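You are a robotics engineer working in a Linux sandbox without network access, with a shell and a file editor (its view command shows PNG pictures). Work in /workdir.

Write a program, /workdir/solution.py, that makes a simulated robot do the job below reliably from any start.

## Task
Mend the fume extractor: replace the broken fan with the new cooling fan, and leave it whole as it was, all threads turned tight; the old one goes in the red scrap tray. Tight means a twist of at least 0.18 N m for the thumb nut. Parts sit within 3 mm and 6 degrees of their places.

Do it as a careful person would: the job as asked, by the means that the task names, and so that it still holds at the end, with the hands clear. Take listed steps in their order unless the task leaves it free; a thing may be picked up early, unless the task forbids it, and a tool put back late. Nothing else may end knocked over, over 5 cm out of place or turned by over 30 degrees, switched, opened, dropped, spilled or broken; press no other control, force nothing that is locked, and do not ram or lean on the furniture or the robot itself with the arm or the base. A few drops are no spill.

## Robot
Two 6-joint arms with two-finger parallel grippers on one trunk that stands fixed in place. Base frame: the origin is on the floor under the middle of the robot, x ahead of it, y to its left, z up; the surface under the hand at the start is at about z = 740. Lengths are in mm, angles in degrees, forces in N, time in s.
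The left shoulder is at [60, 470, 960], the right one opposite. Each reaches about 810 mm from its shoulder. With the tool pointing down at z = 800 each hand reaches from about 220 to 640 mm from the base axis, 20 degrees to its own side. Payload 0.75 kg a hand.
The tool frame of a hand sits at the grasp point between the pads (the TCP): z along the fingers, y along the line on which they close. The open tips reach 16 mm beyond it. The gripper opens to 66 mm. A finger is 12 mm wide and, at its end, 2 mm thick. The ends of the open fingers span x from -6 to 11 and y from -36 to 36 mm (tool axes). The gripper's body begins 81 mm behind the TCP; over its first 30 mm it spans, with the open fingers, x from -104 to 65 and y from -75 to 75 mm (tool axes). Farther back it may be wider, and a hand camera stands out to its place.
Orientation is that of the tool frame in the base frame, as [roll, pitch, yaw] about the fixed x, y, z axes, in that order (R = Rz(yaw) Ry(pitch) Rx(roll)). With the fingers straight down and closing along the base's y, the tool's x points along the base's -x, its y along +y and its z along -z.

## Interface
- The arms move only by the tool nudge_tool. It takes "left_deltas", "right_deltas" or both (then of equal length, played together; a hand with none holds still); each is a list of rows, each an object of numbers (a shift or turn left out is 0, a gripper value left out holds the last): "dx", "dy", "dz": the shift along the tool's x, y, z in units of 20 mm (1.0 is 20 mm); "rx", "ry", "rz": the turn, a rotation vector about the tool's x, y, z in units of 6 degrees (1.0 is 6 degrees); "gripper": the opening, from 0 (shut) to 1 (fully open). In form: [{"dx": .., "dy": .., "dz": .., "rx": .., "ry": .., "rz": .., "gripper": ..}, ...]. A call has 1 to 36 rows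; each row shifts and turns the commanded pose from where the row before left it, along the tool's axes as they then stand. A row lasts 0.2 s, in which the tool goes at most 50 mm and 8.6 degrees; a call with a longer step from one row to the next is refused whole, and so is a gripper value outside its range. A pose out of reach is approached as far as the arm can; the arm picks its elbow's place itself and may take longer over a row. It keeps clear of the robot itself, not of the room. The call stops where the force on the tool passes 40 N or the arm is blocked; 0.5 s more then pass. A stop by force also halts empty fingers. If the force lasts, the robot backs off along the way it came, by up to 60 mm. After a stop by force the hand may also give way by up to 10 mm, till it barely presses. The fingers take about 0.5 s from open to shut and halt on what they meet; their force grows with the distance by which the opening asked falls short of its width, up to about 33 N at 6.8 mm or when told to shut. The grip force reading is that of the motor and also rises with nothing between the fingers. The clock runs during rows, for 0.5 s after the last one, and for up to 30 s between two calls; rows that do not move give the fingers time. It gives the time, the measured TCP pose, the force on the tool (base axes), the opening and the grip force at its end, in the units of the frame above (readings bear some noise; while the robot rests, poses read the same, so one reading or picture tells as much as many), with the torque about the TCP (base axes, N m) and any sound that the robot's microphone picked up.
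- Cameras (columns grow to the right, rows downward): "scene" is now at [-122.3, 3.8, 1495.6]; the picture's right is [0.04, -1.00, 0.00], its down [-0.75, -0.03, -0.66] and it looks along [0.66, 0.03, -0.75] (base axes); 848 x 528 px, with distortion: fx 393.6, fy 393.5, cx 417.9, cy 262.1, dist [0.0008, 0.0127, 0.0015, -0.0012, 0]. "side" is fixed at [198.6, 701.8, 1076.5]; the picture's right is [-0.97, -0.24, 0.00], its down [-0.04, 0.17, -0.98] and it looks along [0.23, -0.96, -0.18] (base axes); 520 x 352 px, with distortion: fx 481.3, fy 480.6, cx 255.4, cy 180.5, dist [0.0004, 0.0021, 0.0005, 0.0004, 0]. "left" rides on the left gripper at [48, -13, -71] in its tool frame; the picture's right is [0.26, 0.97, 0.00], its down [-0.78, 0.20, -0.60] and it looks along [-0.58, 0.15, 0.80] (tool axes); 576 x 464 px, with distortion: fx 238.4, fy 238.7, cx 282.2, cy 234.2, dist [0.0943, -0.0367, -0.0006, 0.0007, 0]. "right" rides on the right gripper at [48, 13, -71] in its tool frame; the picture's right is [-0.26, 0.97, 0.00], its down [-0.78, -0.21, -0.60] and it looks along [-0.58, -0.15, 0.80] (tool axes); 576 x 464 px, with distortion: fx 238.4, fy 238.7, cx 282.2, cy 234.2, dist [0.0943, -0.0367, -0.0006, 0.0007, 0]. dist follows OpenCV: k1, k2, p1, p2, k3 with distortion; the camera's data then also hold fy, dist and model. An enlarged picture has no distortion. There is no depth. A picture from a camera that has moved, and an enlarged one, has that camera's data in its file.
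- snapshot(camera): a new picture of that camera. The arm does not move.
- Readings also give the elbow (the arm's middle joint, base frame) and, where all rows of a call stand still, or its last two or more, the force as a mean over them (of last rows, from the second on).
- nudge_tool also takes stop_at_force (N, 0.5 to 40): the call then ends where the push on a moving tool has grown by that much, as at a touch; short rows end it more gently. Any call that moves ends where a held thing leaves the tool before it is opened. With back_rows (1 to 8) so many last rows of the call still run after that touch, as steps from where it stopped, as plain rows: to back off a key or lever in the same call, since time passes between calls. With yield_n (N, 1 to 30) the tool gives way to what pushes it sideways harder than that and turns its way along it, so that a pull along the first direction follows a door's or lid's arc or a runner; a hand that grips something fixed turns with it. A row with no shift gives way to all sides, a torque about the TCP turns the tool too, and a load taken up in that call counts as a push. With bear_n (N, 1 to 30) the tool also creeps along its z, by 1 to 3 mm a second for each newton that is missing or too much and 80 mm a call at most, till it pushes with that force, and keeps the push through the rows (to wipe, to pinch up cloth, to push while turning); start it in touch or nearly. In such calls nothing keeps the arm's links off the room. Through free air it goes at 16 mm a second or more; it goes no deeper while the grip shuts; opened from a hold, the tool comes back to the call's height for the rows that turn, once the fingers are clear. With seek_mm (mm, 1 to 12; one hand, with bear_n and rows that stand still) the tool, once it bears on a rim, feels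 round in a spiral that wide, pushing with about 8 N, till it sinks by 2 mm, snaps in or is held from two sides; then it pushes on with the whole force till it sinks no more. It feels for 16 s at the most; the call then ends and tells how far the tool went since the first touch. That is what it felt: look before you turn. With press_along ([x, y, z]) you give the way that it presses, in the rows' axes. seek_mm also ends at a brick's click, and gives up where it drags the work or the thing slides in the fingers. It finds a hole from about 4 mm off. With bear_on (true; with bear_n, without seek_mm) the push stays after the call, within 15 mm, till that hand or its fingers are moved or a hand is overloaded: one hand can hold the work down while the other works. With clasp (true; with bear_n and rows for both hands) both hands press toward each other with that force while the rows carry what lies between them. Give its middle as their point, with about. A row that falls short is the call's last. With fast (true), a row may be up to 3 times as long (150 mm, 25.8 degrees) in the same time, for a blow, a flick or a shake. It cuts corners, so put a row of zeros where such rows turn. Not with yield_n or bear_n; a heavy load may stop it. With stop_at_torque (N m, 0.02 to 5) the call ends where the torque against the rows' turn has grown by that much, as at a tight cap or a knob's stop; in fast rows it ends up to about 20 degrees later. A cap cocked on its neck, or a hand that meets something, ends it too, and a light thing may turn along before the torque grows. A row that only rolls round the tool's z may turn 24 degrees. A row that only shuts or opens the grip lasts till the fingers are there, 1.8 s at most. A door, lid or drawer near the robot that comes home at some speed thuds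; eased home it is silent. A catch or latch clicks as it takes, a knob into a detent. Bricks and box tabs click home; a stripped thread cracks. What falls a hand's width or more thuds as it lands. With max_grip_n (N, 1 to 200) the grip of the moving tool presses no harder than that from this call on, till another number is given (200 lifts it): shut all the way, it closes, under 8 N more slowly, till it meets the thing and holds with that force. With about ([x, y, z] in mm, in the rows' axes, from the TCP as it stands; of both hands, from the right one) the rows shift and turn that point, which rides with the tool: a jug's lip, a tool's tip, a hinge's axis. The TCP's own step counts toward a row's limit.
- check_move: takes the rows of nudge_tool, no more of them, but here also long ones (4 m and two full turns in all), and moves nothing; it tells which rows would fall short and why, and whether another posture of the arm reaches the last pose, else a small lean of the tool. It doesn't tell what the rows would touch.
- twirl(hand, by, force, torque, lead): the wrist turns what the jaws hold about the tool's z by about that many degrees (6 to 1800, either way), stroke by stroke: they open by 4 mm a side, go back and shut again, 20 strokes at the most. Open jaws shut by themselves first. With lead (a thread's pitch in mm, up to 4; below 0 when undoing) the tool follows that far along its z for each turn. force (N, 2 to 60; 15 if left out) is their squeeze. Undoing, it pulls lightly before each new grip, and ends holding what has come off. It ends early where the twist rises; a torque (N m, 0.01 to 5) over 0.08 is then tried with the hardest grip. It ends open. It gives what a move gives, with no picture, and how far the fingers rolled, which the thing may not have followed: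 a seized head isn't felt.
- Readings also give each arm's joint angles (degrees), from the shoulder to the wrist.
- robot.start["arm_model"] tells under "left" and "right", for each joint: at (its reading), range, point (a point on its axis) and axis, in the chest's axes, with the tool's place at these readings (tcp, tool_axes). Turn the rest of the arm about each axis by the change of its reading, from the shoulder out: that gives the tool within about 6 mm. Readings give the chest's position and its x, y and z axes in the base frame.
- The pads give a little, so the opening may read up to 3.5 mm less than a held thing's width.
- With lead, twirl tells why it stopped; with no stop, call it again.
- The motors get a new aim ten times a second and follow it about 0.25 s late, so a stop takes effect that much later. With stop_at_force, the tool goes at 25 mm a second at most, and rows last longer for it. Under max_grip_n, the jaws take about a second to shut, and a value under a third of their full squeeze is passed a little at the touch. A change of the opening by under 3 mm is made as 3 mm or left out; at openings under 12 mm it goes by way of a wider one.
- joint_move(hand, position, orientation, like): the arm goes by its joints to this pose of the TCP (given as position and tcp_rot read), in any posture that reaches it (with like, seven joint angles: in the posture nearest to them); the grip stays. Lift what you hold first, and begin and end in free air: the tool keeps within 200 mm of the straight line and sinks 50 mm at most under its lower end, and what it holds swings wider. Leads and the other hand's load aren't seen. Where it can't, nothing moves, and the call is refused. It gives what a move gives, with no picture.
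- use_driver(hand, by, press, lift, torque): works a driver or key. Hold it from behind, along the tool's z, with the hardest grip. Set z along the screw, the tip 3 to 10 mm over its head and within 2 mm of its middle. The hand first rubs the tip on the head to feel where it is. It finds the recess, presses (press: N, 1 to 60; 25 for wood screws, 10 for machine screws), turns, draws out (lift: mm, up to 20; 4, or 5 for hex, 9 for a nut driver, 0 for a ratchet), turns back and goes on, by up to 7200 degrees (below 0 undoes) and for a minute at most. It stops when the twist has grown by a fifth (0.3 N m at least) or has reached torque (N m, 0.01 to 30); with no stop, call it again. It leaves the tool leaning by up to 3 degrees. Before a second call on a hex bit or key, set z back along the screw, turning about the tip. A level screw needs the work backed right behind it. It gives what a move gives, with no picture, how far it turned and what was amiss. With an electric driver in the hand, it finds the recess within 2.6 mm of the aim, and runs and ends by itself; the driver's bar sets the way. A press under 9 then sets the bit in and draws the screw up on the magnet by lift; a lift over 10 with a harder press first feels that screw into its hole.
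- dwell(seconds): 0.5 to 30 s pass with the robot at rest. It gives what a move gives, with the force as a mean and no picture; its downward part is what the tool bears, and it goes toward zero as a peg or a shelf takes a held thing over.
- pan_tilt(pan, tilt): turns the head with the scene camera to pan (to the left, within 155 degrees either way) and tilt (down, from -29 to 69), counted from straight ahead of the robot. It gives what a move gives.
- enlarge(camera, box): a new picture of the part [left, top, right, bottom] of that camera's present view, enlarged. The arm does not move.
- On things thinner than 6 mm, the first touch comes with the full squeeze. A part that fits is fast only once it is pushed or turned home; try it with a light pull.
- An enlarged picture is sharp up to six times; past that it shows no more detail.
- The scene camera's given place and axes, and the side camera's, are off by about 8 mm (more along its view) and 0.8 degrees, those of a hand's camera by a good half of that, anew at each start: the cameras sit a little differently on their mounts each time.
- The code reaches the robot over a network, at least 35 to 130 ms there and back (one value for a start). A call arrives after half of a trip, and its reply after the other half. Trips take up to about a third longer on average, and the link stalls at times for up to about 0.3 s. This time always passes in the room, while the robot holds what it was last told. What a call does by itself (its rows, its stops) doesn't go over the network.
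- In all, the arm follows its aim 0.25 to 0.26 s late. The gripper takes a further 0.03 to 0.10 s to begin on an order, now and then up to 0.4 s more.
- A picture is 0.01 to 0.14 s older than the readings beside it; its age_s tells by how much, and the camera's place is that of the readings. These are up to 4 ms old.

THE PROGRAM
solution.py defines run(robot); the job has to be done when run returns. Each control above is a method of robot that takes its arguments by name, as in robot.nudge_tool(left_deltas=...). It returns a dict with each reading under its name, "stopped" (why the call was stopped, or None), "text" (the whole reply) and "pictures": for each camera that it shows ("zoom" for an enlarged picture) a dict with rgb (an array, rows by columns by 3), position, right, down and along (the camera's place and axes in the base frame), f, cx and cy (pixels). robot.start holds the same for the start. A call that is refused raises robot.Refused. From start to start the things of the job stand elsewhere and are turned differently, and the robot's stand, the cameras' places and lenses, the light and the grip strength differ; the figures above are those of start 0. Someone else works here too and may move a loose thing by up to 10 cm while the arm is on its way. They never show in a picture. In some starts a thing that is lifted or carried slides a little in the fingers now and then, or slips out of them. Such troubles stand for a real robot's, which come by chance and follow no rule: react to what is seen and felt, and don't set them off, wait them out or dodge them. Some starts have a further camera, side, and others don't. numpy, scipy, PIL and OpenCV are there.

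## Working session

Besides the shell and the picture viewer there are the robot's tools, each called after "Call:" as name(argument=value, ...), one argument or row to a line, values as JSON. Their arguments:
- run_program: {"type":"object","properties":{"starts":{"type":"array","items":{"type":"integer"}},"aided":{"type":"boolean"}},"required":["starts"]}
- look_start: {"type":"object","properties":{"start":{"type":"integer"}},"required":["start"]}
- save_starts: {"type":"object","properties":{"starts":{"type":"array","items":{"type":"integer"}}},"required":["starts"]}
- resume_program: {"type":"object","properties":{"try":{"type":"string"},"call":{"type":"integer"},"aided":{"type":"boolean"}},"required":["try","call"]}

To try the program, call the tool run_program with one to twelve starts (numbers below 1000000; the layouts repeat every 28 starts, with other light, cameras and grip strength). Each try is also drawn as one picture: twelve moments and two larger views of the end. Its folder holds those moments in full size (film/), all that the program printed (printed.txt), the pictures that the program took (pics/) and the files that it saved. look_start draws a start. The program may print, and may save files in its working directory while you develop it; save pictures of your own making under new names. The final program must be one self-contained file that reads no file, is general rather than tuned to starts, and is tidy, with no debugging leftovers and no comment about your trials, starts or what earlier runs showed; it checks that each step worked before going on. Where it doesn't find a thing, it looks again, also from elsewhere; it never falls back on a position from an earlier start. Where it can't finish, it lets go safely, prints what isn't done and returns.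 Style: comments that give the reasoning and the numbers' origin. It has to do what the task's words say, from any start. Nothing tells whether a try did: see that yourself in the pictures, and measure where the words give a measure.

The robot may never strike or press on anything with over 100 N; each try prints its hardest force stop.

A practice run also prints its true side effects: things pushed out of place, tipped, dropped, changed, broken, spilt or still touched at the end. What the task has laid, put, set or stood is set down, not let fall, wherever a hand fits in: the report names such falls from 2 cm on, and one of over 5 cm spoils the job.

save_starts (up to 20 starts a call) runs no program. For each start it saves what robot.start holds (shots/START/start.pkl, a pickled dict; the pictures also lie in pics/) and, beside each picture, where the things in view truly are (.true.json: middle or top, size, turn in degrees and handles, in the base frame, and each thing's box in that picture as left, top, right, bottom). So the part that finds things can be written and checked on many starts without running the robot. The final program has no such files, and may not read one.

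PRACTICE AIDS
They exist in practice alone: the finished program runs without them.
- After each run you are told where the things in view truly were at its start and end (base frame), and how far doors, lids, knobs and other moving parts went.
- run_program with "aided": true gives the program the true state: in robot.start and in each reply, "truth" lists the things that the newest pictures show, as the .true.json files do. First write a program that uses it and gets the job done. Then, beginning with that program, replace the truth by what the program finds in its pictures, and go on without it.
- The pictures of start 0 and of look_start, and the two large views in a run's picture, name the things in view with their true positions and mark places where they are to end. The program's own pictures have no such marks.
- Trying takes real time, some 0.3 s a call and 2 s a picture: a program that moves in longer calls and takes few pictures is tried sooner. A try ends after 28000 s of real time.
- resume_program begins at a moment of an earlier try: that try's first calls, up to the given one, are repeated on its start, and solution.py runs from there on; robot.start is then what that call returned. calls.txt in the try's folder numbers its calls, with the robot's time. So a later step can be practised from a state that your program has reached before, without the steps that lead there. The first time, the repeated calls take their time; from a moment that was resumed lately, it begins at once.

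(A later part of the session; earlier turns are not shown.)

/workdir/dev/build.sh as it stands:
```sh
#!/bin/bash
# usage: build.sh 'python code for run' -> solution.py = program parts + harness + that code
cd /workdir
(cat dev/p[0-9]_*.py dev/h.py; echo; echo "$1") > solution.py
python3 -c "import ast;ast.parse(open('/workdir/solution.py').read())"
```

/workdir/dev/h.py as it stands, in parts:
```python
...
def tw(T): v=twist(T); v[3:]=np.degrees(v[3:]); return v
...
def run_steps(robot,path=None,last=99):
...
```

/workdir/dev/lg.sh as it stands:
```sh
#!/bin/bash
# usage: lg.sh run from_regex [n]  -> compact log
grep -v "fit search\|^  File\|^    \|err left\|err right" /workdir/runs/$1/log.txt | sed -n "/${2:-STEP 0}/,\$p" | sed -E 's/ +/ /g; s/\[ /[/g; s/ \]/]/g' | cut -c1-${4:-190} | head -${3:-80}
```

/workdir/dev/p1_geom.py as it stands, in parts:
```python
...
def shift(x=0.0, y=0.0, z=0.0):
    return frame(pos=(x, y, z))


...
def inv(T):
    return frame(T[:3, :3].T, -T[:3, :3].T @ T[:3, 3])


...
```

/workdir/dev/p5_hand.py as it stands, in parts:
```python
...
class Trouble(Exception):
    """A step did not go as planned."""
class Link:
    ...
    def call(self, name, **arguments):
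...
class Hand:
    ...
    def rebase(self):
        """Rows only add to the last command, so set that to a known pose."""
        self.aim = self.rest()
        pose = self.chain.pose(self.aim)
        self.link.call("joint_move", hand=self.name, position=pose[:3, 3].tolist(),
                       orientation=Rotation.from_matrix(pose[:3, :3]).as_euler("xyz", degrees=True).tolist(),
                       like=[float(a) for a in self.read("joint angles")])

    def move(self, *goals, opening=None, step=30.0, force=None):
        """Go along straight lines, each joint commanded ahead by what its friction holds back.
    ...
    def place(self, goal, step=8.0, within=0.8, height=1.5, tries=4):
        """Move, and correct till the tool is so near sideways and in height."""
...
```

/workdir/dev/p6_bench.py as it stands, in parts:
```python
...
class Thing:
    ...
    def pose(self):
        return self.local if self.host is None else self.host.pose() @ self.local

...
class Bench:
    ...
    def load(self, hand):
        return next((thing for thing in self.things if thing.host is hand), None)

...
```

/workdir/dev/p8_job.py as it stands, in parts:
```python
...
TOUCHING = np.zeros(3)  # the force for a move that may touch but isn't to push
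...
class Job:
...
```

View /workdir/runs/028_start20/film.png

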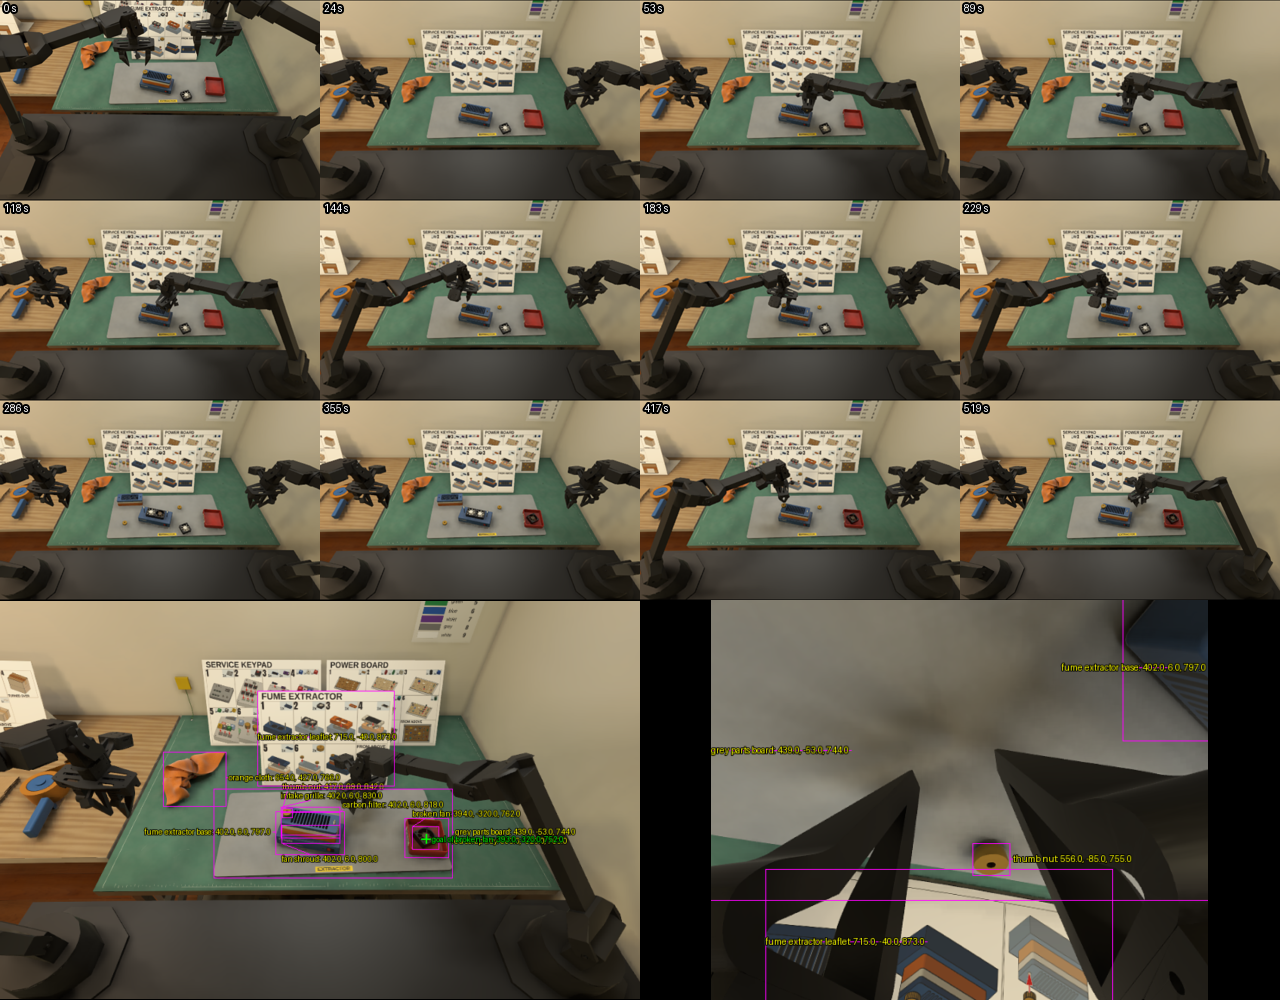

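```bash
cd /workdir; dev/lg.sh 028_start12 "STEP 7" 400 130 | grep -v "fit look new fan" | sed -n '18,150p'
```

```text
[201 403] fit look extractor 0.93 143 [0.2 0.5 0.4 0.3 0.1 -0.1]
[201 403] T fan[348,-14,828]/85/0
[202 404] r 3 [345. -7.2 824.2] F [-0.4 0.5 1.3] Tz 0.0 gap 48.8 
[203 404] fit look extractor 0.93 167 [0. 0.2 0. 0.1 0.1 0.1]
[203 404] T fan[348,-14,811]/85/0
[203 404] land right
[204 406] r 3 [346.6 -5.2 818.6] F [-4.5 -8.1 -0.5] Tz 0.04 gap 48.8 
[205 407] r 2 [347.4 -3. 819.5] F [1.5 2.5 0.2] Tz -0.01 gap 48.8 
[206 408] r 2 [346.7 -4.4 818.9] F [-1.5 -1.7 -0.4] Tz -0.02 gap 48.8 
[207 409] r 2 [346.7 -4.4 819.] F [-0.4 -2.6 -1.2] Tz -0.03 gap 48.8 
[208 409] fit look extractor 0.92 164 [0.4 -0.3 -0.4 0.1 0.1 -0.1]
[208 409] T fan[349,-11,806]/85/1
[209 410] r 2 [347.2 -3. 819.2] F [1.9 4.2 -1.3] Tz 0.0 gap 48.8 
[210 411] r 2 [346.3 -4.4 819.7] F [-1. -1.8 -0.7] Tz 0.02 gap 48.8 
[211 412] r 2 [346.5 -4.2 819.8] F [-4.3 -5.5 -0.5] Tz -0.02 gap 48.8 
[212 413] r 2 [347.3 -3.2 819.9] F [0.3 -1.4 0.3] Tz 0.03 gap 48.8 
[213 413] fit look extractor 0.91 156 [0.1 0. -0.2 -0. 0.1 0.]
[213 413] T fan[349,-10,807]/85/1
[214 415] r 7 [349.3 -2.9 816.5] F [-8.8 -14.7 14.2] Tz 0.05 gap 48.8 
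[215 415] fit look extractor 0.92 167 [0.4 -0.1 -0.1 -0. -0. -0.1]
[215 415] T fan[352,-10,804]/85/0 filter[389,213,778]/1/0
[216 417] r 3 [347.8 -3.8 817.] F [4.3 4.9 -2.9] Tz -0.01 gap 48.8 
[217 418] r 2 [347.3 -3.6 816.3] F [4.2 7.1 -3.] Tz 0.04 gap 48.8 
[218 419] r 2 [348.1 -3.1 820.1] F [-1.2 -2.3 -3.2] Tz 0.01 gap 48.8 
[219 420] r 2 [348.1 -3. 820.2] F [2.4 3.4 -0.2] Tz 0.04 gap 48.8 
[220 421] r 2 [347.9 -3. 820.2] F [2.6 4. -0.4] Tz 0.04 gap 48.8 
[221 421] fit look extractor 0.91 159 [-0.2 0. 0.3 -0.1 0. -0.]
[221 421] T fan[350,-10,807]/85/1
[222 422] r 2 [347.8 -3. 820.1] F [2.5 4.8 -1.1] Tz 0.03 gap 48.8 
[223 423] r 2 [347.7 -3.1 820.] F [2.6 4.5 -0.4] Tz -0.01 gap 48.8 
[224 424] r 2 [346.9 -4.1 818.2] F [4.1 6.4 -0.8] Tz -0.01 gap 48.8 
[225 425] r 2 [346.9 -4.1 818.2] F [-2. -2.5 -0.9] Tz 0.02 gap 48.8 
[226 425] fit look extractor 0.91 163 [-0.1 0.1 -0.3 0. 0. 0.]
[226 425] T fan[349,-11,806]/85/1
[227 426] r 2 [346.9 -4. 818.4] F [-2.9 -3.4 -0.9] Tz 0.0 gap 48.8 
[228 427] r 2 [347.3 -2.8 818.3] F [4.3 5.9 -0.7] Tz 0.05 gap 48.8 
[229 428] r 2 [346.1 -4.6 817.6] F [-2. -4.3 -1.5] Tz -0.01 gap 48.8 
[230 429] r 2 [346.8 -3. 817.8] F [1.1 3. -0.4] Tz 0.03 gap 48.8 
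[231 429] fit look extractor 0.92 163 [0.1 -0.1 0.2 -0. -0.1 0.]
[231 429] T fan[349,-10,805]/85/1
[232 431] r 6 [347.4 -2.9 816.4] F [-3.6 -5.9 15.3] Tz -0.01 gap 48.8 
[233 431] fit look extractor 0.92 165 [0. -0.1 -0.3 0.1 0.1 0.]
[233 431] T fan[350,-9,804]/85/0
[234 433] r 2 [347.1 -4.6 817.2] F [4.6 10.4 -2.3] Tz 0.03 gap 48.8 
[235 434] r 2 [348.7 -3. 819.3] F [-2.2 -5.3 -3.1] Tz 0.09 gap 48.8 
[236 435] r 2 [348. -2.8 820.3] F [-4.2 -7.1 -0.4] Tz 0.02 gap 48.8 
[237 436] r 2 [348.1 -2.7 820.4] F [-0.9 -0.3 -1.1] Tz -0.01 gap 48.8 
[238 437] r 2 [348.2 -2.7 819.8] F [3.2 4.6 0.7] Tz 0.03 gap 48.8 
[239 437] fit look extractor 0.92 159 [0.3 0.4 0.3 0.3 0.1 -0.]
[239 437] T fan[354,40,798]/-95/0 fan[351,-10,807]/85/0
[240 438] r 2 [348.4 -2.8 819.6] F [2.3 2. -0.6] Tz 0.03 gap 48.8 
[241 439] r 2 [348.2 -2.8 819.6] F [2. 2.6 -0.6] Tz 0.01 gap 48.8 
[242 440] r 2 [348.1 -2.8 819.6] F [1.5 1.5 -1.1] Tz -0.01 gap 48.8 
[243 441] r 2 [348. -2.8 819.6] F [-1.1 -1.5 -1.4] Tz 0.03 gap 48.8 
[244 441] fit look extractor 0.92 160 [-0.1 -0.1 0. 0.1 0. 0.]
[244 441] T fan[350,-10,807]/85/1
[245 442] r 2 [348. -2.8 819.7] F [-0.2 -1.2 -1.4] Tz -0.02 gap 48.8 
[246 443] r 2 [348. -2.8 819.7] F [0.1 -0.7 -1.3] Tz 0.0 gap 48.8 
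[247 444] r 2 [347.9 -2.8 819.8] F [-0.4 -1. -1.] Tz -0.02 gap 48.8 
[248 445] r 2 [347.9 -2.8 819.8] F [0.2 0.1 -0.9] Tz 0.0 gap 48.8 
[249 445] fit look extractor 0.91 159 [0. 0. -0. 0. -0. 0.]
[250 447] r 6 [348. -2.7 816.6] F [-0.6 -2.9 18.6] Tz 0.07 gap 48.8 
[251 447] fit look extractor 0.91 162 [0. 0.3 -0.3 0. 0. -0.]
[251 447] T fan[350,-9,804]/85/1 nut[344,-170,755]/31/0
[252 448] r 2 [346.4 -2.5 817.9] F [-1.3 -2.5 -3.1] Tz 0.0 gap 48.8 
[253 449] r 2 [346.6 -3.4 817.8] F [3.3 6.1 -0.7] Tz 0.0 gap 48.8 
[254 450] r 2 [346.5 -3.5 817.7] F [3.5 5.6 -1.5] Tz 0.01 gap 48.8 
[255 451] r 2 [346.5 -3.6 817.6] F [2.9 4.7 -1.1] Tz -0.01 gap 48.8 
[256 452] r 2 [346.4 -3.7 817.5] F [3.3 4.8 -1.8] Tz -0.02 gap 48.8 
[257 452] fit look extractor 0.92 177 [0.1 -0.2 0.3 0.1 -0.1 -0.]
[257 452] T fan[349,-11,805]/85/1
[258 454] r 2 [346.2 -4.9 816.6] F [6.2 10. -1.8] Tz 0.01 gap 48.8 
[259 454] r 2 [346.6 -5.1 817.] F [1. 1.7 -3.1] Tz 0.0 gap 48.8 
[260 456] r 2 [346.6 -4.4 817.9] F [-0.6 0.1 -1.4] Tz 0.0 gap 48.8 
[261 456] fit look extractor 0.91 165 [-0.4 -0.1 0.2 0. 0. 0.1]
[262 458] r 6 [347.4 -3. 816.9] F [-1.3 -1.9 13.9] Tz 0.02 gap 48.8 
[263 458] fit look extractor 0.92 163 [0.1 -0.2 -0.2 0. -0. -0.]
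[263 458] T fan[349,-9,804]/85/0
[264 459] r 2 [348. -4.6 819.4] F [-1.5 -0.6 -3.] Tz 0.04 gap 48.8 
[265 460] r 2 [347. -3. 819.6] F [4.7 5.8 -0.3] Tz 0.04 gap 48.8 
[266 461] r 2 [346.5 -2.7 819.7] F [2.7 3.7 -1.3] Tz -0.03 gap 48.8 
[267 462] r 2 [346.8 -3.6 819.6] F [-1.7 -1.9 -1.5] Tz -0.01 gap 48.8 
[268 462] fit look extractor 0.90 160 [-0.1 0.4 -0. 0.1 0.1 -0.]
[268 462] T fan[349,-10,807]/85/1
[269 463] r 2 [346.2 -3.2 819.6] F [-0.2 -0.2 -1.7] Tz 0.02 gap 48.8 
[270 463] fit look extractor 0.92 166 [0. -0.1 -0.1 0. -0.1 0.]
[270 463] T fan[348,-10,807]/85/1
[271 465] r 6 [346.9 -2.7 816.6] F [-0.6 -1.9 18.2] Tz 0.0 gap 48.8 
[272 465] fit look extractor 0.92 170 [0.2 -0.1 -0.1 0. 0. -0.]
[272 465] T fan[349,-9,804]/85/0
[273 466] r 2 [345.5 -2.9 818.8] F [2.8 5.8 -3.5] Tz 0.04 gap 48.8 
[274 467] r 2 [347.9 -4.2 819.2] F [-0.7 -1.6 1.] Tz 0.03 gap 48.8 
[275 468] r 2 [348.4 -3.1 819.1] F [2.5 3.3 -0.4] Tz 0.02 gap 48.8 
[276 468] fit look extractor 0.91 157 [-0.1 0. 0.2 -0.1 0. 0.]
[276 468] T fan[350,-9,806]/85/1
[277 470] r 6 [349.7 -2.8 816.8] F [-8.9 -15. 14.2] Tz -0.02 gap 48.8 
[278 470] fit look extractor 0.92 163 [0.3 -0.3 -0.1 -0. 0. -0.1]
[278 470] T base[351,15,797]/-95/0 fan[351,-9,804]/85/0
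[279 471] r 2 [347.5 -4.3 817.6] F [5.8 9.5 -3.3] Tz 0.01 gap 48.8 
[280 472] r 2 [347.6 -2.7 817.6] F [0.7 0.7 0.1] Tz 0.07 gap 48.8 
[281 473] r 2 [346.8 -3.9 817.6] F [1.8 3.5 -2.9] Tz -0.03 gap 48.8 
[282 474] r 2 [347.1 -2.5 817.7] F [-0.4 -1.7 -0.8] Tz 0.05 gap 48.8 
[283 475] r 2 [347.2 -2.5 817.6] F [2.2 1.5 -0.1] Tz 0.04 gap 48.8 
[284 475] fit look extractor 0.92 170 [0.1 0.1 -0. 0.1 -0. 0.1]
[284 475] T fan[354,41,798]/-95/0 fan[349,-9,805]/85/1
[285 476] r 2 [348.7 -2.6 821.1] F [4.3 4.3 -2.] Tz 0.03 gap 48.8 
[286 478] r 2 [348.5 -2.8 819.1] F [2.9 3.9 -2.7] Tz 0.02 gap 48.8 
[287 478] r 2 [346.5 -3.2 818.1] F [-1.7 -3.7 -1.4] Tz -0.01 gap 48.8 
[288 480] r 2 [346.4 -2.7 818.4] F [-1. -1.3 -0.3] Tz 0.06 gap 48.8 
[289 480] fit look extractor 0.92 170 [-0.2 0.3 0.2 -0.1 0. -0.]
[289 480] T fan[354,40,798]/-95/0 fan[348,-9,805]/85/1
[290 482] r 6 [347.2 -2.4 816.6] F [-2.1 -3.2 18.3] Tz 0.0 gap 48.8 
[291 482] fit look extractor 0.93 171 [0.3 -0.2 -0.3 0. 0. 0.]
[291 482] T fan[354,41,798]/-95/0 fan[349,-9,804]/85/0
[292 483] r 2 [347. -2.5 818.4] F [1.6 1.5 -3.] Tz 0.0 gap 48.8 
[293 484] r 2 [347.3 -3.7 818.3] F [-0.5 -1. -1.7] Tz -0.02 gap 48.8 
[294 485] r 2 [347.7 -3. 819.4] F [-4.2 -7.1 -1.4] Tz -0.01 gap 48.8 
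[295 486] r 2 [348. -3.7 819.4] F [-0.6 -1.1 -0.7] Tz 0.01 gap 48.8 
[296 487] r 2 [348. -3.7 819.4] F [1.7 2.4 -0.5] Tz -0.02 gap 48.8 
[297 487] fit look extractor 0.92 161 [-0.2 0.3 0.1 0.1 0. 0.]
[297 487] T fan[350,-10,807]/85/1
[298 489] r 6 [347.6 -3.6 811.2] F [-1.1 -2.4 8.3] Tz 0.0 gap 48.8 
[299 489] fit look extractor 0.90 203 [-0.1 -0.2 0.4 -0.1 -0.1 -0.]
[299 489] T fan[350,-10,798]/85/1
[299 489] release right new fan extractor
[300 490] r 2 [62] [347.7 -3.4 811.3] F [3.7 6.2 -0.9] Tz 0.0 gap 61.8 
[301 492] r 5 [347.4 -3.5 834.5] F [0.5 -0.4 -3.1] Tz -0.02 gap 61.8 
[302 492] fit look extractor 0.74 248 [-0.2 -0.1 -0.1 0.2 0.1 0.1]
[302 492] T fan[349,-10,798]/85/0
[302 492] fit measure new fan 0.84 170 [-0.3 0.1 -0.1 -0.3 -0.1 -0.]
[303 493] DONE extractor[341 22 748 85] scrap[497 -293 748 92] cover[382 219 748 1] new[339 -4 788 85] broken[500 -293 753 17] sou
[303 493] STEP 8 put the cover back
[303 493] choose cover ('left', 'lean 0', [array([382. , 219.1, 748. , 1.1]), array([341.4, 21.8, 788. , -94.5])])
```

```bash
cd /workdir; dev/build.sh "$(cat <<'E'
def xland(self, hand, seat, hover, depth, home, observe):
    base, thing = self.bench.base, self.bench.load(hand)
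    rel=lambda: tw(inv(base.pose() @ seat) @ thing.pose())
    for k,a in enumerate(range(0,720,60)):
        nudge=1.3*np.array([np.cos(np.radians(a)),np.sin(np.radians(a))])
        at=lambda h,n=nudge: base.pose() @ shift(*n, h) @ seat @ inv(thing.local)
        hand.place(at(hover+1), step=4, within=0.7); observe()
        hand.move(at(3.5), step=2.5, force=TOUCHING); observe(); r0=rel(); t0=NOW[0]
        if r0[2]>3:
            r=hand.link.call('nudge_tool',**{hand.name+'_deltas':[{'dz':0}]*4},bear_n=6,seek_mm=3 if k<6 else 5)
            hand.rebase(); observe()
            print(a,r0,'->',rel(),'%.0fs'%(NOW[0]-t0),[l[:150] for l in r['text'].split('\n') if not l.startswith(('left','right','chest','head','time'))])
        else: print(a,r0,'in')
        hand.move(shift(z=hover+1-rel()[2])@hand.pose(), step=3, force=TOUCHING)
    raise Trouble('end')
Job.land=xland
def run(robot): run_steps(robot,'028_start12/ck7.pk')
E
)"
```

```text
(no output)
```

Call:
resume_program(
  try="028_start12",
  call=186,
  aided=true,
)

```text
start 12: the program ran to its end; ended at 617 s after 124 calls; force stops 0; side effects: fx fan new is still touched; picture: runs/029_start12/film.png
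truly, at the start (base frame, mm): fume extractor base middle [451.0, 63.0, 797.0], turned -97.0 degrees; cooling fan middle [489.0, -198.0, 758.0], turned 47.0 degrees; fan shroud middle [451.0, 63.0, 800.0], turned -97.0 degrees; carbon filter middle [451.0, 63.0, 818.0], turned -97.0 degrees; intake grille middle [451.0, 63.0, 830.0], turned -97.0 degrees; thumb nut middle [459.0, 127.0, 842.0], turned -97.0 degrees; thumb nut middle [443.0, -2.0, 842.0], turned -97.0 degrees; red scrap tray top [505.0, -300.0, 752.0], turned -89.0 degrees; red scrap tray middle [505.0, -300.0, 763.0], turned -89.0 degrees; grey parts board middle [440.0, -56.0, 744.0], turned -89.0 degrees; fume extractor leaflet middle [715.0, -40.0, 873.0], turned -90.0 degrees; orange cloth middle [654.0, 427.0, 766.0], its own corners [[540.0, 469.0, 741.0], [680.0, 443.0, 741.0], [796.0, 349.0, 741.0], [598.0, 468.0, 800.0]], 19% lying open
truly, at the end (base frame, mm): fume extractor base middle [351.0, 16.0, 797.0], turned -95.0 degrees; cooling fan middle [354.0, 42.0, 798.0], turned -95.0 degrees; cooling fan middle [349.0, -10.0, 807.0], turned 85.0 degrees; fan shroud middle [389.0, 214.0, 760.0], turned 1.0 degrees; carbon filter middle [390.0, 213.0, 778.0], turned 1.0 degrees; intake grille middle [390.0, 214.0, 790.0], turned 1.0 degrees; thumb nut middle [474.0, 116.0, 755.0], turned -3.0 degrees; thumb nut middle [345.0, -170.0, 755.0], turned 31.0 degrees; broken fan middle [509.0, -299.0, 762.0], turned -164.0 degrees; red scrap tray top [506.0, -299.0, 752.0], turned -89.0 degrees; grey parts board middle [440.0, -56.0, 744.0], turned -89.0 degrees; red scrap tray middle [506.0, -299.0, 763.0], turned -89.0 degrees; fume extractor leaflet middle [715.0, -40.0, 873.0], turned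 -90.0 degrees; orange cloth middle [654.0, 427.0, 766.0], its own corners [[540.0, 469.0, 741.0], [680.0, 443.0, 741.0], [796.0, 349.0, 741.0], [598.0, 468.0, 800.0]], 19% lying open
 right tool went since the first touch: [-4.4, -0.5, -5.9]', 'stopped in row 4 (right hand): it sank and bears again, or is held from two sides; the commanded pose is now the measured one']
300 [ 0.7 -3.5  6.3 -0.1 -0.1  0.1] -> [-0.5  0.6  1.1 -0.6  0.9  0.1] 11s ['the right tool went since the first touch: [-4.4, -0.5, -5.9]', 'stopped in row 4 (right hand): it sank and bears again, or is held from two sides; the commanded pose is now the measured one']
  ! 261 ['the right tool went since the first touch: [-9.7, -6.7, -0.3]']
360 [ 0.7 -2.4  6.3 -0.2  0.2  0. ] -> [-6.   6.9  5.8  0.4 -1.   0.7] 13s ['the right tool went since the first touch: [-9.7, -6.7, -0.3]']
  ! 272 ['the right tool went since the first touch: [-1.5, -1.3, 0.4]']
420 [-0.1 -0.2  3.5 -0.2  0.4  0. ] -> [-1.3  0.7  1.  -1.  -1.1 -0. ] 18s ['the right tool went since the first touch: [-1.5, -1.3, 0.4]']
  ! 280 ['the right tool went since the first touch: [0.2, -2.0, -6.2]', 'stopped in row 4 (right hand): it sank and bears again, or is held from two sides; the commanded pose is now the measured one']
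480 [ 0.8  0.8  6.4 -0.1 -0.3 -0. ] -> [-1.2 -0.1  0.3 -0.5  0.1 -0.2] 9s ['the right tool went since the first touch: [0.2, -2.0, -6.2]', 'stopped in row 4 (right hand): it sank and bears again, or is held from two sides; the commanded pose is now the measured one']
  ! 289 ['the right tool went since the first touch: [-1.3, 0.0, -0.3]']
540 [-0.1 -0.2  4.  -0.3 -0.2  0.1] -> [-0.2  0.6  0.2 -0.7  0.2  0. ] 19s ['the right tool went since the first touch: [-1.3, 0.0, -0.3]']
  ! 297 ['the right tool went since the first touch: [-4.8, 1.2, -0.1]']
600 [ 0.4 -2.6  6.3 -0.1 -0.3  0.1] -> [ 0.8  2.4  6.3  0.  -0.1  0.2] 18s ['the right tool went since the first touch: [-4.8, 1.2, -0.1]']
  ! 307 ['the right tool went since the first touch: [-3.7, -1.9, -5.9]', 'stopped in row 4 (right hand): it sank and bears again, or is held from two sides; the commanded pose is now the measured one']
660 [ 0.6 -2.5  6.3 -0.1 -0.1 -0.1] -> [-1.3  0.7  0.7 -0.7 -0.4  0. ] 10s ['the right tool went since the first touch: [-3.7, -1.9, -5.9]', 'stopped in row 4 (right hand): it sank and bears again, or is held from two sides; the commanded pose is now the measured one']
FAILED 7 fit the new fan 310 Trouble('end')
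extractor[341  22 748  85] scrap[ 497 -293  748   92] cover[382 219 748   1] new[338  -5 797  85] broken[ 500 -293  753   17] sound[343  48 788  85] thumb[ 333 -163  748   91] thumb[464 121 748   2]
```

```bash
cd /workdir; grep -v '^  !' runs/029_start12/printed.txt | cut -c1-150;  dev/lg.sh 029_start12 "land\|\[20[3-9]" 70 130 | grep -v "fit look new fan"
```

```text
0 [ 0.6 -2.4  6.4 -0.4 -0.3  0. ] -> [-1.2  0.6  0.8 -0.7 -0.6  0.1] 9s ['the right tool went since the first touch: [-3.4, -2.0, -5.7]', 'stopped in 
60 [ 0.7 -0.8  6.4 -0.1  0.1  0.1] -> [-0.4  0.3  0.9 -0.1  0.5  0.1] 9s ['the right tool went since the first touch: [-1.2, -0.9, -5.8]', 'stopped in
120 [ 0.8  0.6  6.2 -0.3 -0.2  0.1] -> [-1.   0.5  0.4 -0.9 -0.  -0. ] 9s ['the right tool went since the first touch: [-0.5, -1.8, -6.1]', 'stopped i
180 [-0.4 -0.1  3.2  0.   0.1  0. ] -> [-0.6  0.4  0.6 -1.2 -0.  -0.8] 18s ['the right tool went since the first touch: [-1.1, 0.1, 0.0]']
240 [ 0.2 -0.5  5.7 -0.1  0.2 -0.2] -> [-0.4 -0.3  2.1 -0.   0.3  0. ] 6s ['the right tool went since the first touch: [-0.3, -0.4, -5.2]', 'stopped i
300 [ 0.7 -3.5  6.3 -0.1 -0.1  0.1] -> [-0.5  0.6  1.1 -0.6  0.9  0.1] 11s ['the right tool went since the first touch: [-4.4, -0.5, -5.9]', 'stopped 
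360 [ 0.7 -2.4  6.3 -0.2  0.2  0. ] -> [-6.   6.9  5.8  0.4 -1.   0.7] 13s ['the right tool went since the first touch: [-9.7, -6.7, -0.3]']
420 [-0.1 -0.2  3.5 -0.2  0.4  0. ] -> [-1.3  0.7  1.  -1.  -1.1 -0. ] 18s ['the right tool went since the first touch: [-1.5, -1.3, 0.4]']
480 [ 0.8  0.8  6.4 -0.1 -0.3 -0. ] -> [-1.2 -0.1  0.3 -0.5  0.1 -0.2] 9s ['the right tool went since the first touch: [0.2, -2.0, -6.2]', 'stopped in
540 [-0.1 -0.2  4.  -0.3 -0.2  0.1] -> [-0.2  0.6  0.2 -0.7  0.2  0. ] 19s ['the right tool went since the first touch: [-1.3, 0.0, -0.3]']
600 [ 0.4 -2.6  6.3 -0.1 -0.3  0.1] -> [ 0.8  2.4  6.3  0.  -0.1  0.2] 18s ['the right tool went since the first touch: [-4.8, 1.2, -0.1]']
660 [ 0.6 -2.5  6.3 -0.1 -0.1 -0.1] -> [-1.3  0.7  0.7 -0.7 -0.4  0. ] 10s ['the right tool went since the first touch: [-3.7, -1.9, -5.9]', 'stopped 
FAILED 7 fit the new fan 310 Trouble('end')
extractor[341  22 748  85] scrap[ 497 -293  748   92] cover[382 219 748   1] new[338  -5 797  85] broken[ 500 -293  753   17] sound[343  48 788  85] t
[203 404] fit look extractor 0.91 166 [-0. 0.2 0. 0.1 0.1 0.]
[203 404] T fan[348,-15,811]/85/0
[204 406] r 3 [346.4 -3.3 820.] F [-4.6 -8.9 -0.1] Tz 0.0 gap 48.8 
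[205 407] r 2 [346.3 -2.1 820.1] F [0.6 0.6 0.9] Tz 0.04 gap 48.8 
[206 407] fit look extractor 0.93 162 [0.7 -0.1 -0.5 0.1 0.1 -0.]
[206 407] T fan[349,-10,808]/85/1
[207 408] r 4 [349.1 -2.5 816.6] F [-6.4 -11.9 6.9] Tz 0.01 gap 48.8 
[208 408] fit look extractor 0.93 168 [-0.2 -0.1 -0.1 -0.1 0.2 -0.]
[208 408] T fan[351,-10,804]/85/0 filter[389,213,778]/1/0
[209 417] r 4 [345.7 -4.6 811.2] F [-2.9 -3.7 -1.8] Tz -0.04 gap 48.8 ['the right tool went since the first touch: [-3.4, -2.0, -5
[211 418] fit look extractor 0.91 202 [0.2 0.1 0.3 0.1 -0.1 0.]
[211 418] T fan[354,40,798]/-95/0 fan[348,-11,799]/85/1
[212 419] r 4 [346.1 -4.2 817.4] F [-0.3 0.6 -5.1] Tz 0.06 gap 48.8 
[213 420] r 2 [346. -2.2 820.6] F [-5.1 -8. 0.3] Tz -0.01 gap 48.8 
[214 420] fit look extractor 0.91 157 [0. -0.1 0.1 0.2 0. -0.]
[214 420] T fan[348,-9,808]/85/0
[215 422] r 4 [347.7 -2.1 816.8] F [-7.8 -13.3 4.5] Tz 0.03 gap 48.8 
[216 422] fit look extractor 0.92 165 [0.1 0.2 -0.1 0.1 0.2 0.]
[216 422] T fan[350,-9,804]/85/0
[217 430] r 4 [346.8 -3. 810.8] F [2.8 5.1 5.9] Tz 0.01 gap 48.8 ['the right tool went since the first touch: [-1.2, -0.9, -5.8]',
[219 431] fit look extractor 0.91 202 [-0.1 -0.1 -0.1 0. -0. -0.]
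[219 431] T fan[349,-10,799]/85/1 nut[344,-170,755]/31/0
[220 432] r 4 [346.3 -3.2 818.7] F [-0.2 -0.3 -4.1] Tz -0.05 gap 48.8 
[221 432] fit look extractor 0.92 164 [0.2 0. 0.1 0.1 -0. -0.]
[221 432] T fan[349,-10,806]/85/1
[222 434] r 3 [346.8 -2. 816.9] F [5.6 8.8 2.8] Tz 0.04 gap 48.8 
[223 434] fit look extractor 0.92 169 [0.2 -0.2 0.1 0.1 0. -0.]
[223 434] T fan[349,-9,804]/85/0
[224 442] r 4 [346.3 -4.1 810.9] F [1. 2.3 0.7] Tz 0.0 gap 48.8 ['the right tool went since the first touch: [-0.5, -1.8, -6.1]', 
[226 443] fit look extractor 0.88 195 [-0.1 0.4 0.1 0. -0.1 0.1]
[226 443] T base[351,15,797]/-95/0 fan[348,-11,798]/85/0
[227 445] r 5 [346.5 -3.5 818.7] F [0.3 -0.2 -4.6] Tz -0.04 gap 48.8 
[228 446] r 2 [346.9 -3.9 820.6] F [-3.4 -6. -0.8] Tz 0.02 gap 48.8 
[229 446] fit look extractor 0.91 158 [-0.3 -0.1 -0. -0. 0.1 -0.]
[229 446] T fan[349,-11,808]/85/0
[230 447] r 4 [347.4 -3.6 814.] F [-5.3 -6.7 0.3] Tz 0.03 gap 48.8 
[231 447] fit look extractor 0.92 192 [0. 0. 0. -0. -0.1 -0.]
[231 447] T fan[349,-11,801]/85/1
[232 465] r 4 [346.4 -3. 811.] F [-1.8 -12.2 7.9] Tz 0.26 gap 48.8 ['the right tool went since the first touch: [-1.1, 0.1, 0.0]']
[234 466] fit look extractor 0.90 200 [0.7 -0. 0. -0. -0.1 -0.]
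[234 466] T fan[354,41,798]/-95/0 fan[349,-10,798]/84/1
[235 468] r 4 [346.8 -3.5 818.6] F [-0.9 0. -5.] Tz -0.01 gap 48.8 
[236 469] r 2 [347.9 -4. 819.2] F [-2.5 -5.4 -0.1] Tz -0.02 gap 48.8 
[237 469] fit look extractor 0.92 156 [-0.5 0.1 0.1 0. 0.1 0.]
[237 469] T fan[351,-11,806]/85/1
[238 470] r 3 [347.8 -2.8 816.3] F [-6.2 -9.3 2.5] Tz -0.05 gap 48.8 
[239 470] fit look extractor 0.91 165 [0. -0.2 -0.2 -0.1 0. -0.1]
[239 470] T fan[350,-10,804]/85/1
[240 475] r 4 [347.8 -3. 811.4] F [0.6 2.8 1.2] Tz -0.01 gap 48.8 ['the right tool went since the first touch: [-0.3, -0.4, -5.2]'
[242 476] fit look extractor 0.91 200 [0.3 -0.1 0.1 -0. -0.1 0.1]
[242 476] T fan[350,-10,800]/85/1
[243 478] r 4 [347.3 -3.5 818.1] F [0.1 -0.3 -4.5] Tz 0.0 gap 48.8 
[244 479] r 2 [347.5 -3.2 818.6] F [-1. -2.2 -2.6] Tz 0.03 gap 48.8 
[245 480] r 2 [347.8 -3. 819.3] F [1. -0.7 -2.] Tz 0.02 gap 48.8 
```

```bash
cd /workdir; dev/lg.sh 028_start12 "STEP 8" 400 130 | grep -v "fit look thumb\|fit look ext\|fit measure\| l 2 \[[0-9]*\.[0-9]* " | sed -n '12,140p' | sed -E 's/ (fan|shroud|filter|grille)\[[^ ]*//g'
```

```text
[311 507] lift left
[312 509] l 5 [394.7 206.4 784.8] F [0. -0.6 -4.7] Tz -0.01 gap 56.9 
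[313 509] fit look cover 0.97 323 [0. -0.6 0.2 0. 0. 0.2]
[313 509] T
[314 514] l 21 [350. 6. 898.6] F [-4.7 6.7 -2.2] Tz 0.02 gap 56.9 
[315 515] l 3 [350.5 5.5 880.7] F [0.5 -1.2 0.7] Tz 0.01 gap 56.9 
[316 515] fit watch_cover cover 0.99 84 [-0.2 -0.7 -0.1 -0.8 0.1 0.4]
[316 515] fit watch_cover extractor 0.82 268 [-1.5 -0.4 1.1 -0.1 0.7 -0.5]
[316 515] rel [0.1 0.7 70.2 1.3 1.8 -179.2]
[316 515] T
[316 515] land left
[317 516] l 3 [351.6 7.2 871.5] F [6.3 -9.8 -2.7] Tz 0.02 gap 56.9 
[321 520] fit watch_cover cover 0.99 84 [0. 0. 1.4 0. -0.5 -0.4]
[321 520] fit watch_cover extractor 0.83 254 [-1.5 -0.5 1. -0.1 0.6 -0.5]
[321 520] rel [0.6 0.4 64.3 0.1 0.5 -179.9]
[321 520] T
[322 522] l 6 [350.7 5.4 863.4] F [-0.4 -0.4 1.6] Tz 0.03 gap 56.9 
[323 522] fit watch_cover cover 0.98 61 [0.1 0.7 0.6 0.6 -0.5 -0.4]
[323 522] fit watch_cover extractor 0.83 225 [-1.4 -0.5 0.6 0.1 0.6 -0.5]
[323 522] rel [0.3 0.3 53.2 0.6 -0.5 -179.7]
[323 522] T
[324 527] l 20 [350.6 4.7 810.1] F [-1.5 1.6 8.7] Tz 0.02 gap 56.9 
[324 527] release left cover extractor
[325 528] l 2 [66] [350.7 4.7 810.2] F [-1.7 4. -0.6] Tz 0.01 gap 66.0 
[326 530] l 9 [350.9 5.3 860.8] F [1.4 -0.5 -3.] Tz -0.02 gap 66.0 
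[327 530] T
[328 532] DONE extractor[342 21 748 85] scrap[497 -293 748 92] cover[342 21 788 -95] new[339 -4 788 85] broken[500 -293 753 17] so
[328 532] STEP 9 screw on the first nut
[328 532] choose thumb nut ('left', 'lean 0', [array([464.4, 120.9, 748. , -28.2]), array([347.7, 85.9, 835. , -65.2])])
[328 532] grasp left thumb nut
[329 535] l 13 [38] [475.7 111.9 900.7] F [-7.2 7.5 -0.7] Tz 0.0 gap 38.0 
[330 537] l 7 [473. 107.5 820.2] F [1.6 -0.8 1.5] Tz -0.02 gap 38.0 
[332 539] l 6 [476.3 110.2 787.] F [-0.3 -0.5 1.5] Tz 0.01 gap 38.0 
[335 542] l 4 [474.2 108.7 768.6] F [-6.3 5.5 1.4] Tz 0.04 gap 38.0 
[336 543] l 2 [0] [475.8 107.4 771.7] F [-2.1 2.1 -0.3] Tz 0.02 gap 23.6 
[336 543] lift left
[337 545] l 5 [476.5 107.2 787.6] F [2. -1.5 -4.2] Tz 0.02 gap 23.6 
[338 545] T nut[474,113,771]/-5/0
[339 548] l 14 [358.6 69.8 900.3] F [5.5 -7.1 -1.6] Tz 0.02 gap 23.6 
[340 550] l 3 [360.8 71.7 885.] F [0.3 -1.9 1.8] Tz 0.03 gap 23.6 
[341 550] T nut[360,79,868]/-42/1
[341 550] land left
[342 551] l 4 [360.6 72.7 873.4] F [-2.4 2.8 1.] Tz 0.02 gap 23.6 
[346 554] T nut[360,80,857]/-42/1
[348 556] T nut[359,80,857]/-42/1
[349 558] l 6 [360.6 70.8 870.1] F [-2.3 3.3 11.4] Tz 0.05 gap 23.6 
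[350 558] T nut[359,79,854]/-42/2
[351 559] l 3 [360.4 71.4 872.9] F [5.7 -8.2 -2.] Tz -0.01 gap 23.6 
[356 563] T nut[358,80,858]/-42/2
[366 571] T nut[358,81,858]/-42/2
[367 573] l 6 [359.8 71.9 870.6] F [3.4 -3.6 5.5] Tz 0.01 gap 23.6 
[368 573] T nut[359,80,854]/-42/0
[374 579] T nut[358,81,855]/-42/2
[375 581] l 6 [360.8 70.3 869.] F [-0.7 0.1 11.9] Tz 0.02 gap 23.6 
[376 581] T nut[360,78,854]/-43/5 nut[345,-170,755]/31/0
[377 582] l 4 [358.2 73.8 872.9] F [4.4 -6.3 -3.2] Tz -0.02 gap 23.6 
[382 586] T nut[358,79,858]/-42/1
[383 589] l 7 [357.2 71.3 862.7] F [-1.9 2.5 10.5] Tz -0.01 gap 23.6 
[384 589] T nut[357,79,848]/-43/0
[384 589] release left thumb nut extractor
[385 590] l 2 [38] [357.5 71.8 862.8] F [-1. 1.2 -1.7] Tz 0.0 gap 37.6 
[386 591] l 5 [357. 72.7 883.4] F [0.6 -0.4 -4.1] Tz 0.01 gap 37.6 
[387 597] l 26 [38] [356.6 73.9 908.2] F [-4.7 6.3 -0.6] Tz -0.05 gap 37.6 
[389 599] l 5 [357.3 74.6 880.8] F [0.9 -0.8 1.7] Tz -0.02 gap 37.6 
[390 599] LIFT 4.4
[391 600] l 4 [357.8 75.5 860.5] F [-0.3 -0.5 2.6] Tz 0.03 gap 37.6 
[392 605] l 16 [0] [354.6 74.6 858.6] F [-0.7 -1.5 2.1] Tz 0.07 gap 25.1 
[393 609] l 15 [38] [355.5 73.6 860.2] F [0.1 -0.7 0.2] Tz -0.01 gap 38.1 
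[394 609] T base[351,16,797]/-94/0 gr
[394 609] LIFT 4.1
[396 616] l 16 [0] [353.7 75.1 859.8] F [-2.6 3.1 4.3] Tz 0.05 gap 23.4 
[397 620] l 15 [38] [354. 74.7 860.1] F [0.6 1.5 -0.3] Tz 0.03 gap 38.4 
[398 620] T nut[355,81,846]/89/0
[398 620] LIFT 3.4
[402 630] l 16 [0] [355. 74.5 860.2] F [0.7 -1.4 2.2] Tz 0.04 gap 25.0 
[403 633] l 15 [38] [356. 73.3 861.5] F [3.8 -4.9 -0.3] Tz -0.02 gap 38.0 
[404 633] T nut[355,81,845]/149/0 nut[344,-170,755]/31/0
[404 633] LIFT 2.5
[408 644] l 16 [0] [356.5 74.1 858.8] F [3.1 -3.7 1.2] Tz 0.06 gap 23.4 
[409 648] l 15 [38] [356.4 73.4 859.4] F [-0.6 0.8 -1.] Tz 0.01 gap 38.4 
[410 648] T nut[355,81,844]/-139/0
[410 648] LIFT 1.8
[413 657] l 16 [0] [354.6 75.4 857.5] F [-0.8 0.6 0.4] Tz 0.06 gap 24.5 
[414 661] l 15 [38] [354.5 75. 857.9] F [2.2 -2.1 -0.3] Tz 0.03 gap 38.5 
[415 661] T nut[355,81,844]/-82/0
[415 661] LIFT 1.0
[419 670] l 16 [0] [353.9 75.5 856.6] F [0.2 0.2 0.6] Tz 0.01 gap 25.1 
[420 673] l 15 [38] [353.8 75.6 857.] F [-0.3 1.2 -1.7] Tz -0.03 gap 38.1 
[421 673] T base[350,16,797]/-93/0 nut[354,81,843]/-18/0
[421 673] LIFT 0.6
[422 678] l 16 [0] [353.3 75.6 856.4] F [3. -5.7 1.5] Tz 0.03 gap 23.5 
[423 682] l 15 [38] [353.2 75.7 856.7] F [-1.7 2.6 -1.5] Tz -0.02 gap 38.5 
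[424 682] T base[350,17,797]/-93/0 nu
[424 682] LIFT -0.6
[426 688] l 16 [0] [352.1 79.8 855.2] F [-0.7 1.3 -1.1] Tz -0.09 gap 23.1 ['stopped in row 11 (left hand): the torque grew by the 
[427 688] tighten left
[428 690] l 2 [0] [351.8 80. 854.9] F [4.2 -4.6 -3.9] Tz 0.01 gap 22.6 
[440 704] l 10 [38] [344.1 75.2 857.8] F [0.3 -7.3 -2.6] Tz -0.14 gap 38.3 
[441 704] Traceback (most recent call last):
<run_path>.Trouble: the extractor is not where it was
```

```bash
cd /workdir; dev/lg.sh 028_start12 "^\[422" 40 260 | grep -v "fit "; echo; dev/lg.sh 028_start7 "STEP 1" 100 150 | grep -v "fit " | sed -E 's/ (fan|shroud|filter|grille|nut|tray)\[[^ ]*//g'
```

```text
[422 678] l 16 [0] [353.3 75.6 856.4] F [3. -5.7 1.5] Tz 0.03 gap 23.5 
[423 682] l 15 [38] [353.2 75.7 856.7] F [-1.7 2.6 -1.5] Tz -0.02 gap 38.5 
[424 682] T base[350,17,797]/-93/0 fan[351,43,798]/-93/0 fan[349,-8,798]/87/0 filter[349,17,818]/-93/0 grille[349,17,830]/-93/0 nut[353,82,842]/43/0
[424 682] LIFT -0.6
[425 683] l 2 [353.2 76.1 856.8] F [1.8 -2.8 -0.3] Tz 0.01 gap 38.5 
[426 688] l 16 [0] [352.1 79.8 855.2] F [-0.7 1.3 -1.1] Tz -0.09 gap 23.1 ['stopped in row 11 (left hand): the torque grew by the amount asked; the commanded pose is now the measured one']
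[427 688] tighten left
[428 690] l 2 [0] [351.8 80. 854.9] F [4.2 -4.6 -3.9] Tz 0.01 gap 22.6 
[429 691] l 2 [350.8 82.2 855.] F [-0.6 1.4 -1.6] Tz -0.13 gap 19.8 
[430 692] l 2 [351. 82.7 855.1] F [0.3 0.7 1.1] Tz -0.01 gap 19.2 
[431 693] l 2 [351.1 83.6 855.3] F [-2. 3. -2.5] Tz -0.01 gap 18.7 
[432 694] l 2 [351.6 84.3 855.5] F [-1.3 3.2 1.4] Tz 0.1 gap 18.1 
[433 695] l 2 [352.8 85.1 855.3] F [-2.3 4.8 -0.9] Tz -0.01 gap 17.5 
[434 696] l 2 [353.3 85.4 855.3] F [1.4 0.4 -1.8] Tz 0.19 gap 17.5 
[435 697] l 2 [353.7 85.5 855.4] F [0.8 2.2 -3.5] Tz 0.2 gap 17.5 
[436 698] l 2 [354.2 85.8 855.4] F [-0.9 2.2 -4.] Tz 0.22 gap 17.4 
[437 699] l 2 [354.9 86.5 855.3] F [0.4 3.5 -4.] Tz 0.23 gap 17.4 
[438 700] l 2 [355.9 86.3 855.4] F [-0.3 3.2 -3.6] Tz 0.3 gap 17.4 
[439 701] l 2 [356.3 86.8 855.5] F [1.3 1.5 -2.8] Tz 0.34 gap 17.3 
[440 704] l 10 [38] [344.1 75.2 857.8] F [0.3 -7.3 -2.6] Tz -0.14 gap 38.3 
[441 704] Traceback (most recent call last):
<run_path>.Trouble: the extractor is not where it was


[18 26] STEP 1 bring the extractor within reach
[18 26] working [350. -30. 107.9]
[18 26] slide
[18 26] grasp left extractor
[19 31] l 16 [66] [443.9 70.2 907.6] F [-6.3 6.9 -1.6] Tz 0.01 gap 66.0 
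[21 32] l 6 [445.5 71.6 871.9] F [0. -1.6 1.2] Tz 0.04 gap 66.0 
[23 35] l 12 [445.8 71.5 808.1] F [0.5 -0.9 2.3] Tz 0.0 gap 66.0 
[24 37] l 2 [0] [445.3 71.4 806.9] F [-0.2 0. -0.3] Tz 0.03 gap 57.2 
[25 43] l 26 [351.6 37.8 806.9] F [12.1 -4.7 -2.4] Tz 0.28 gap 57.2 
[26 46] l 12 [309.9 12.4 807.1] F [-2.4 7.9 0.] Tz 0.18 gap 57.2 
[27 48] l 7 [318.7 14.4 807.3] F [-8.3 2.9 -0.6] Tz -0.4 gap 57.2 
[28 50] l 8 [346.1 33.4 807.4] F [1.7 -3.6 -5.] Tz -0.08 gap 57.2 
[28 50] release left extractor
[29 51] l 2 [66] [346.2 33. 807.4] F [2.2 -3.5 -0.9] Tz -0.02 gap 66.0 
[30 54] l 11 [345.7 34.6 877.3] F [0.9 -1.7 -3.1] Tz -0.02 gap 66.0 
[31 54] T base[364,-10,797]/-69/0
[31 54] grasp left extractor
[32 55] l 4 [66] [356.5 11.1 907.8] F [-4.6 7.6 -1.5] Tz 0.01 gap 66.0 
[34 57] l 6 [355.3 11.9 871.] F [-1.7 1. 1.6] Tz 0.02 gap 66.0 
[36 58] l 2 [356. 10.4 870.3] F [-0.6 0.5 -0.5] Tz -0.01 gap 66.0 
[37 61] l 12 [355.5 11.3 809.7] F [1.4 -0.2 1.7] Tz 0.04 gap 66.0 
[38 63] l 2 [0] [355.4 11.5 809.5] F [2.2 -3.6 0.1] Tz 0.02 gap 57.0 
[39 65] l 6 [344.3 4.8 809.5] F [3.9 -0.2 -4.7] Tz 0.22 gap 57.0 
[40 66] l 4 [344.2 4.8 809.6] F [2. 4.5 -6.8] Tz 0.34 gap 57.0 
[41 68] l 5 [326.1 -5. 809.7] F [-1.2 6.7 -5.1] Tz 0.06 gap 57.0 
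[42 69] l 5 [327.9 -4.8 809.6] F [-7.2 3.6 -0.1] Tz -0.22 gap 57.0 
[42 69] release left extractor
[43 70] l 2 [66] [328.9 -4.2 809.8] F [2.1 -3.1 -0.5] Tz 0.0 gap 66.0 
[44 73] l 11 [327.6 -2.5 876.2] F [0.6 -0.5 -2.8] Tz 0.01 gap 66.0 
[45 73] T base[334,-28,797]/-77/0
[45 73] grasp right extractor
[46 77] l 17 [305.6 427.8 979.8] F [4. -1.4 0.3] Tz 0.02 gap 66.0 
[47 81] r 16 [66] [335.8 -24.7 908.1] F [-4.9 -7.7 -0.7] Tz 0.0 gap 66.0 
[49 83] r 6 [334.6 -25.3 873.4] F [1. 2.2 2.8] Tz 0.02 gap 66.0 
[51 86] r 12 [333.8 -24.9 808.8] F [-0.3 -0.6 1.9] Tz -0.01 gap 66.0 
[52 88] r 2 [0] [334.2 -25. 808.7] F [1.4 2.7 -0.1] Tz 0.02 gap 57.0 
[53 89] r 4 [347. -14.7 809.5] F [-8.9 -10.8 -3.2] Tz -0.07 gap 57.0 
[53 89] release right extractor
[54 90] r 2 [66] [347.2 -14.7 809.6] F [2. 3.5 0.2] Tz 0.0 gap 66.0 
[55 93] r 11 [348. -14.7 879.5] F [-0.4 0. -3.3] Tz 0.02 gap 66.0 
[56 93] T base[348,-17,797]/-72/0
[56 93] Traceback (most recent call last):
<run_path>.Trouble: the extractor did not slide to its place
```

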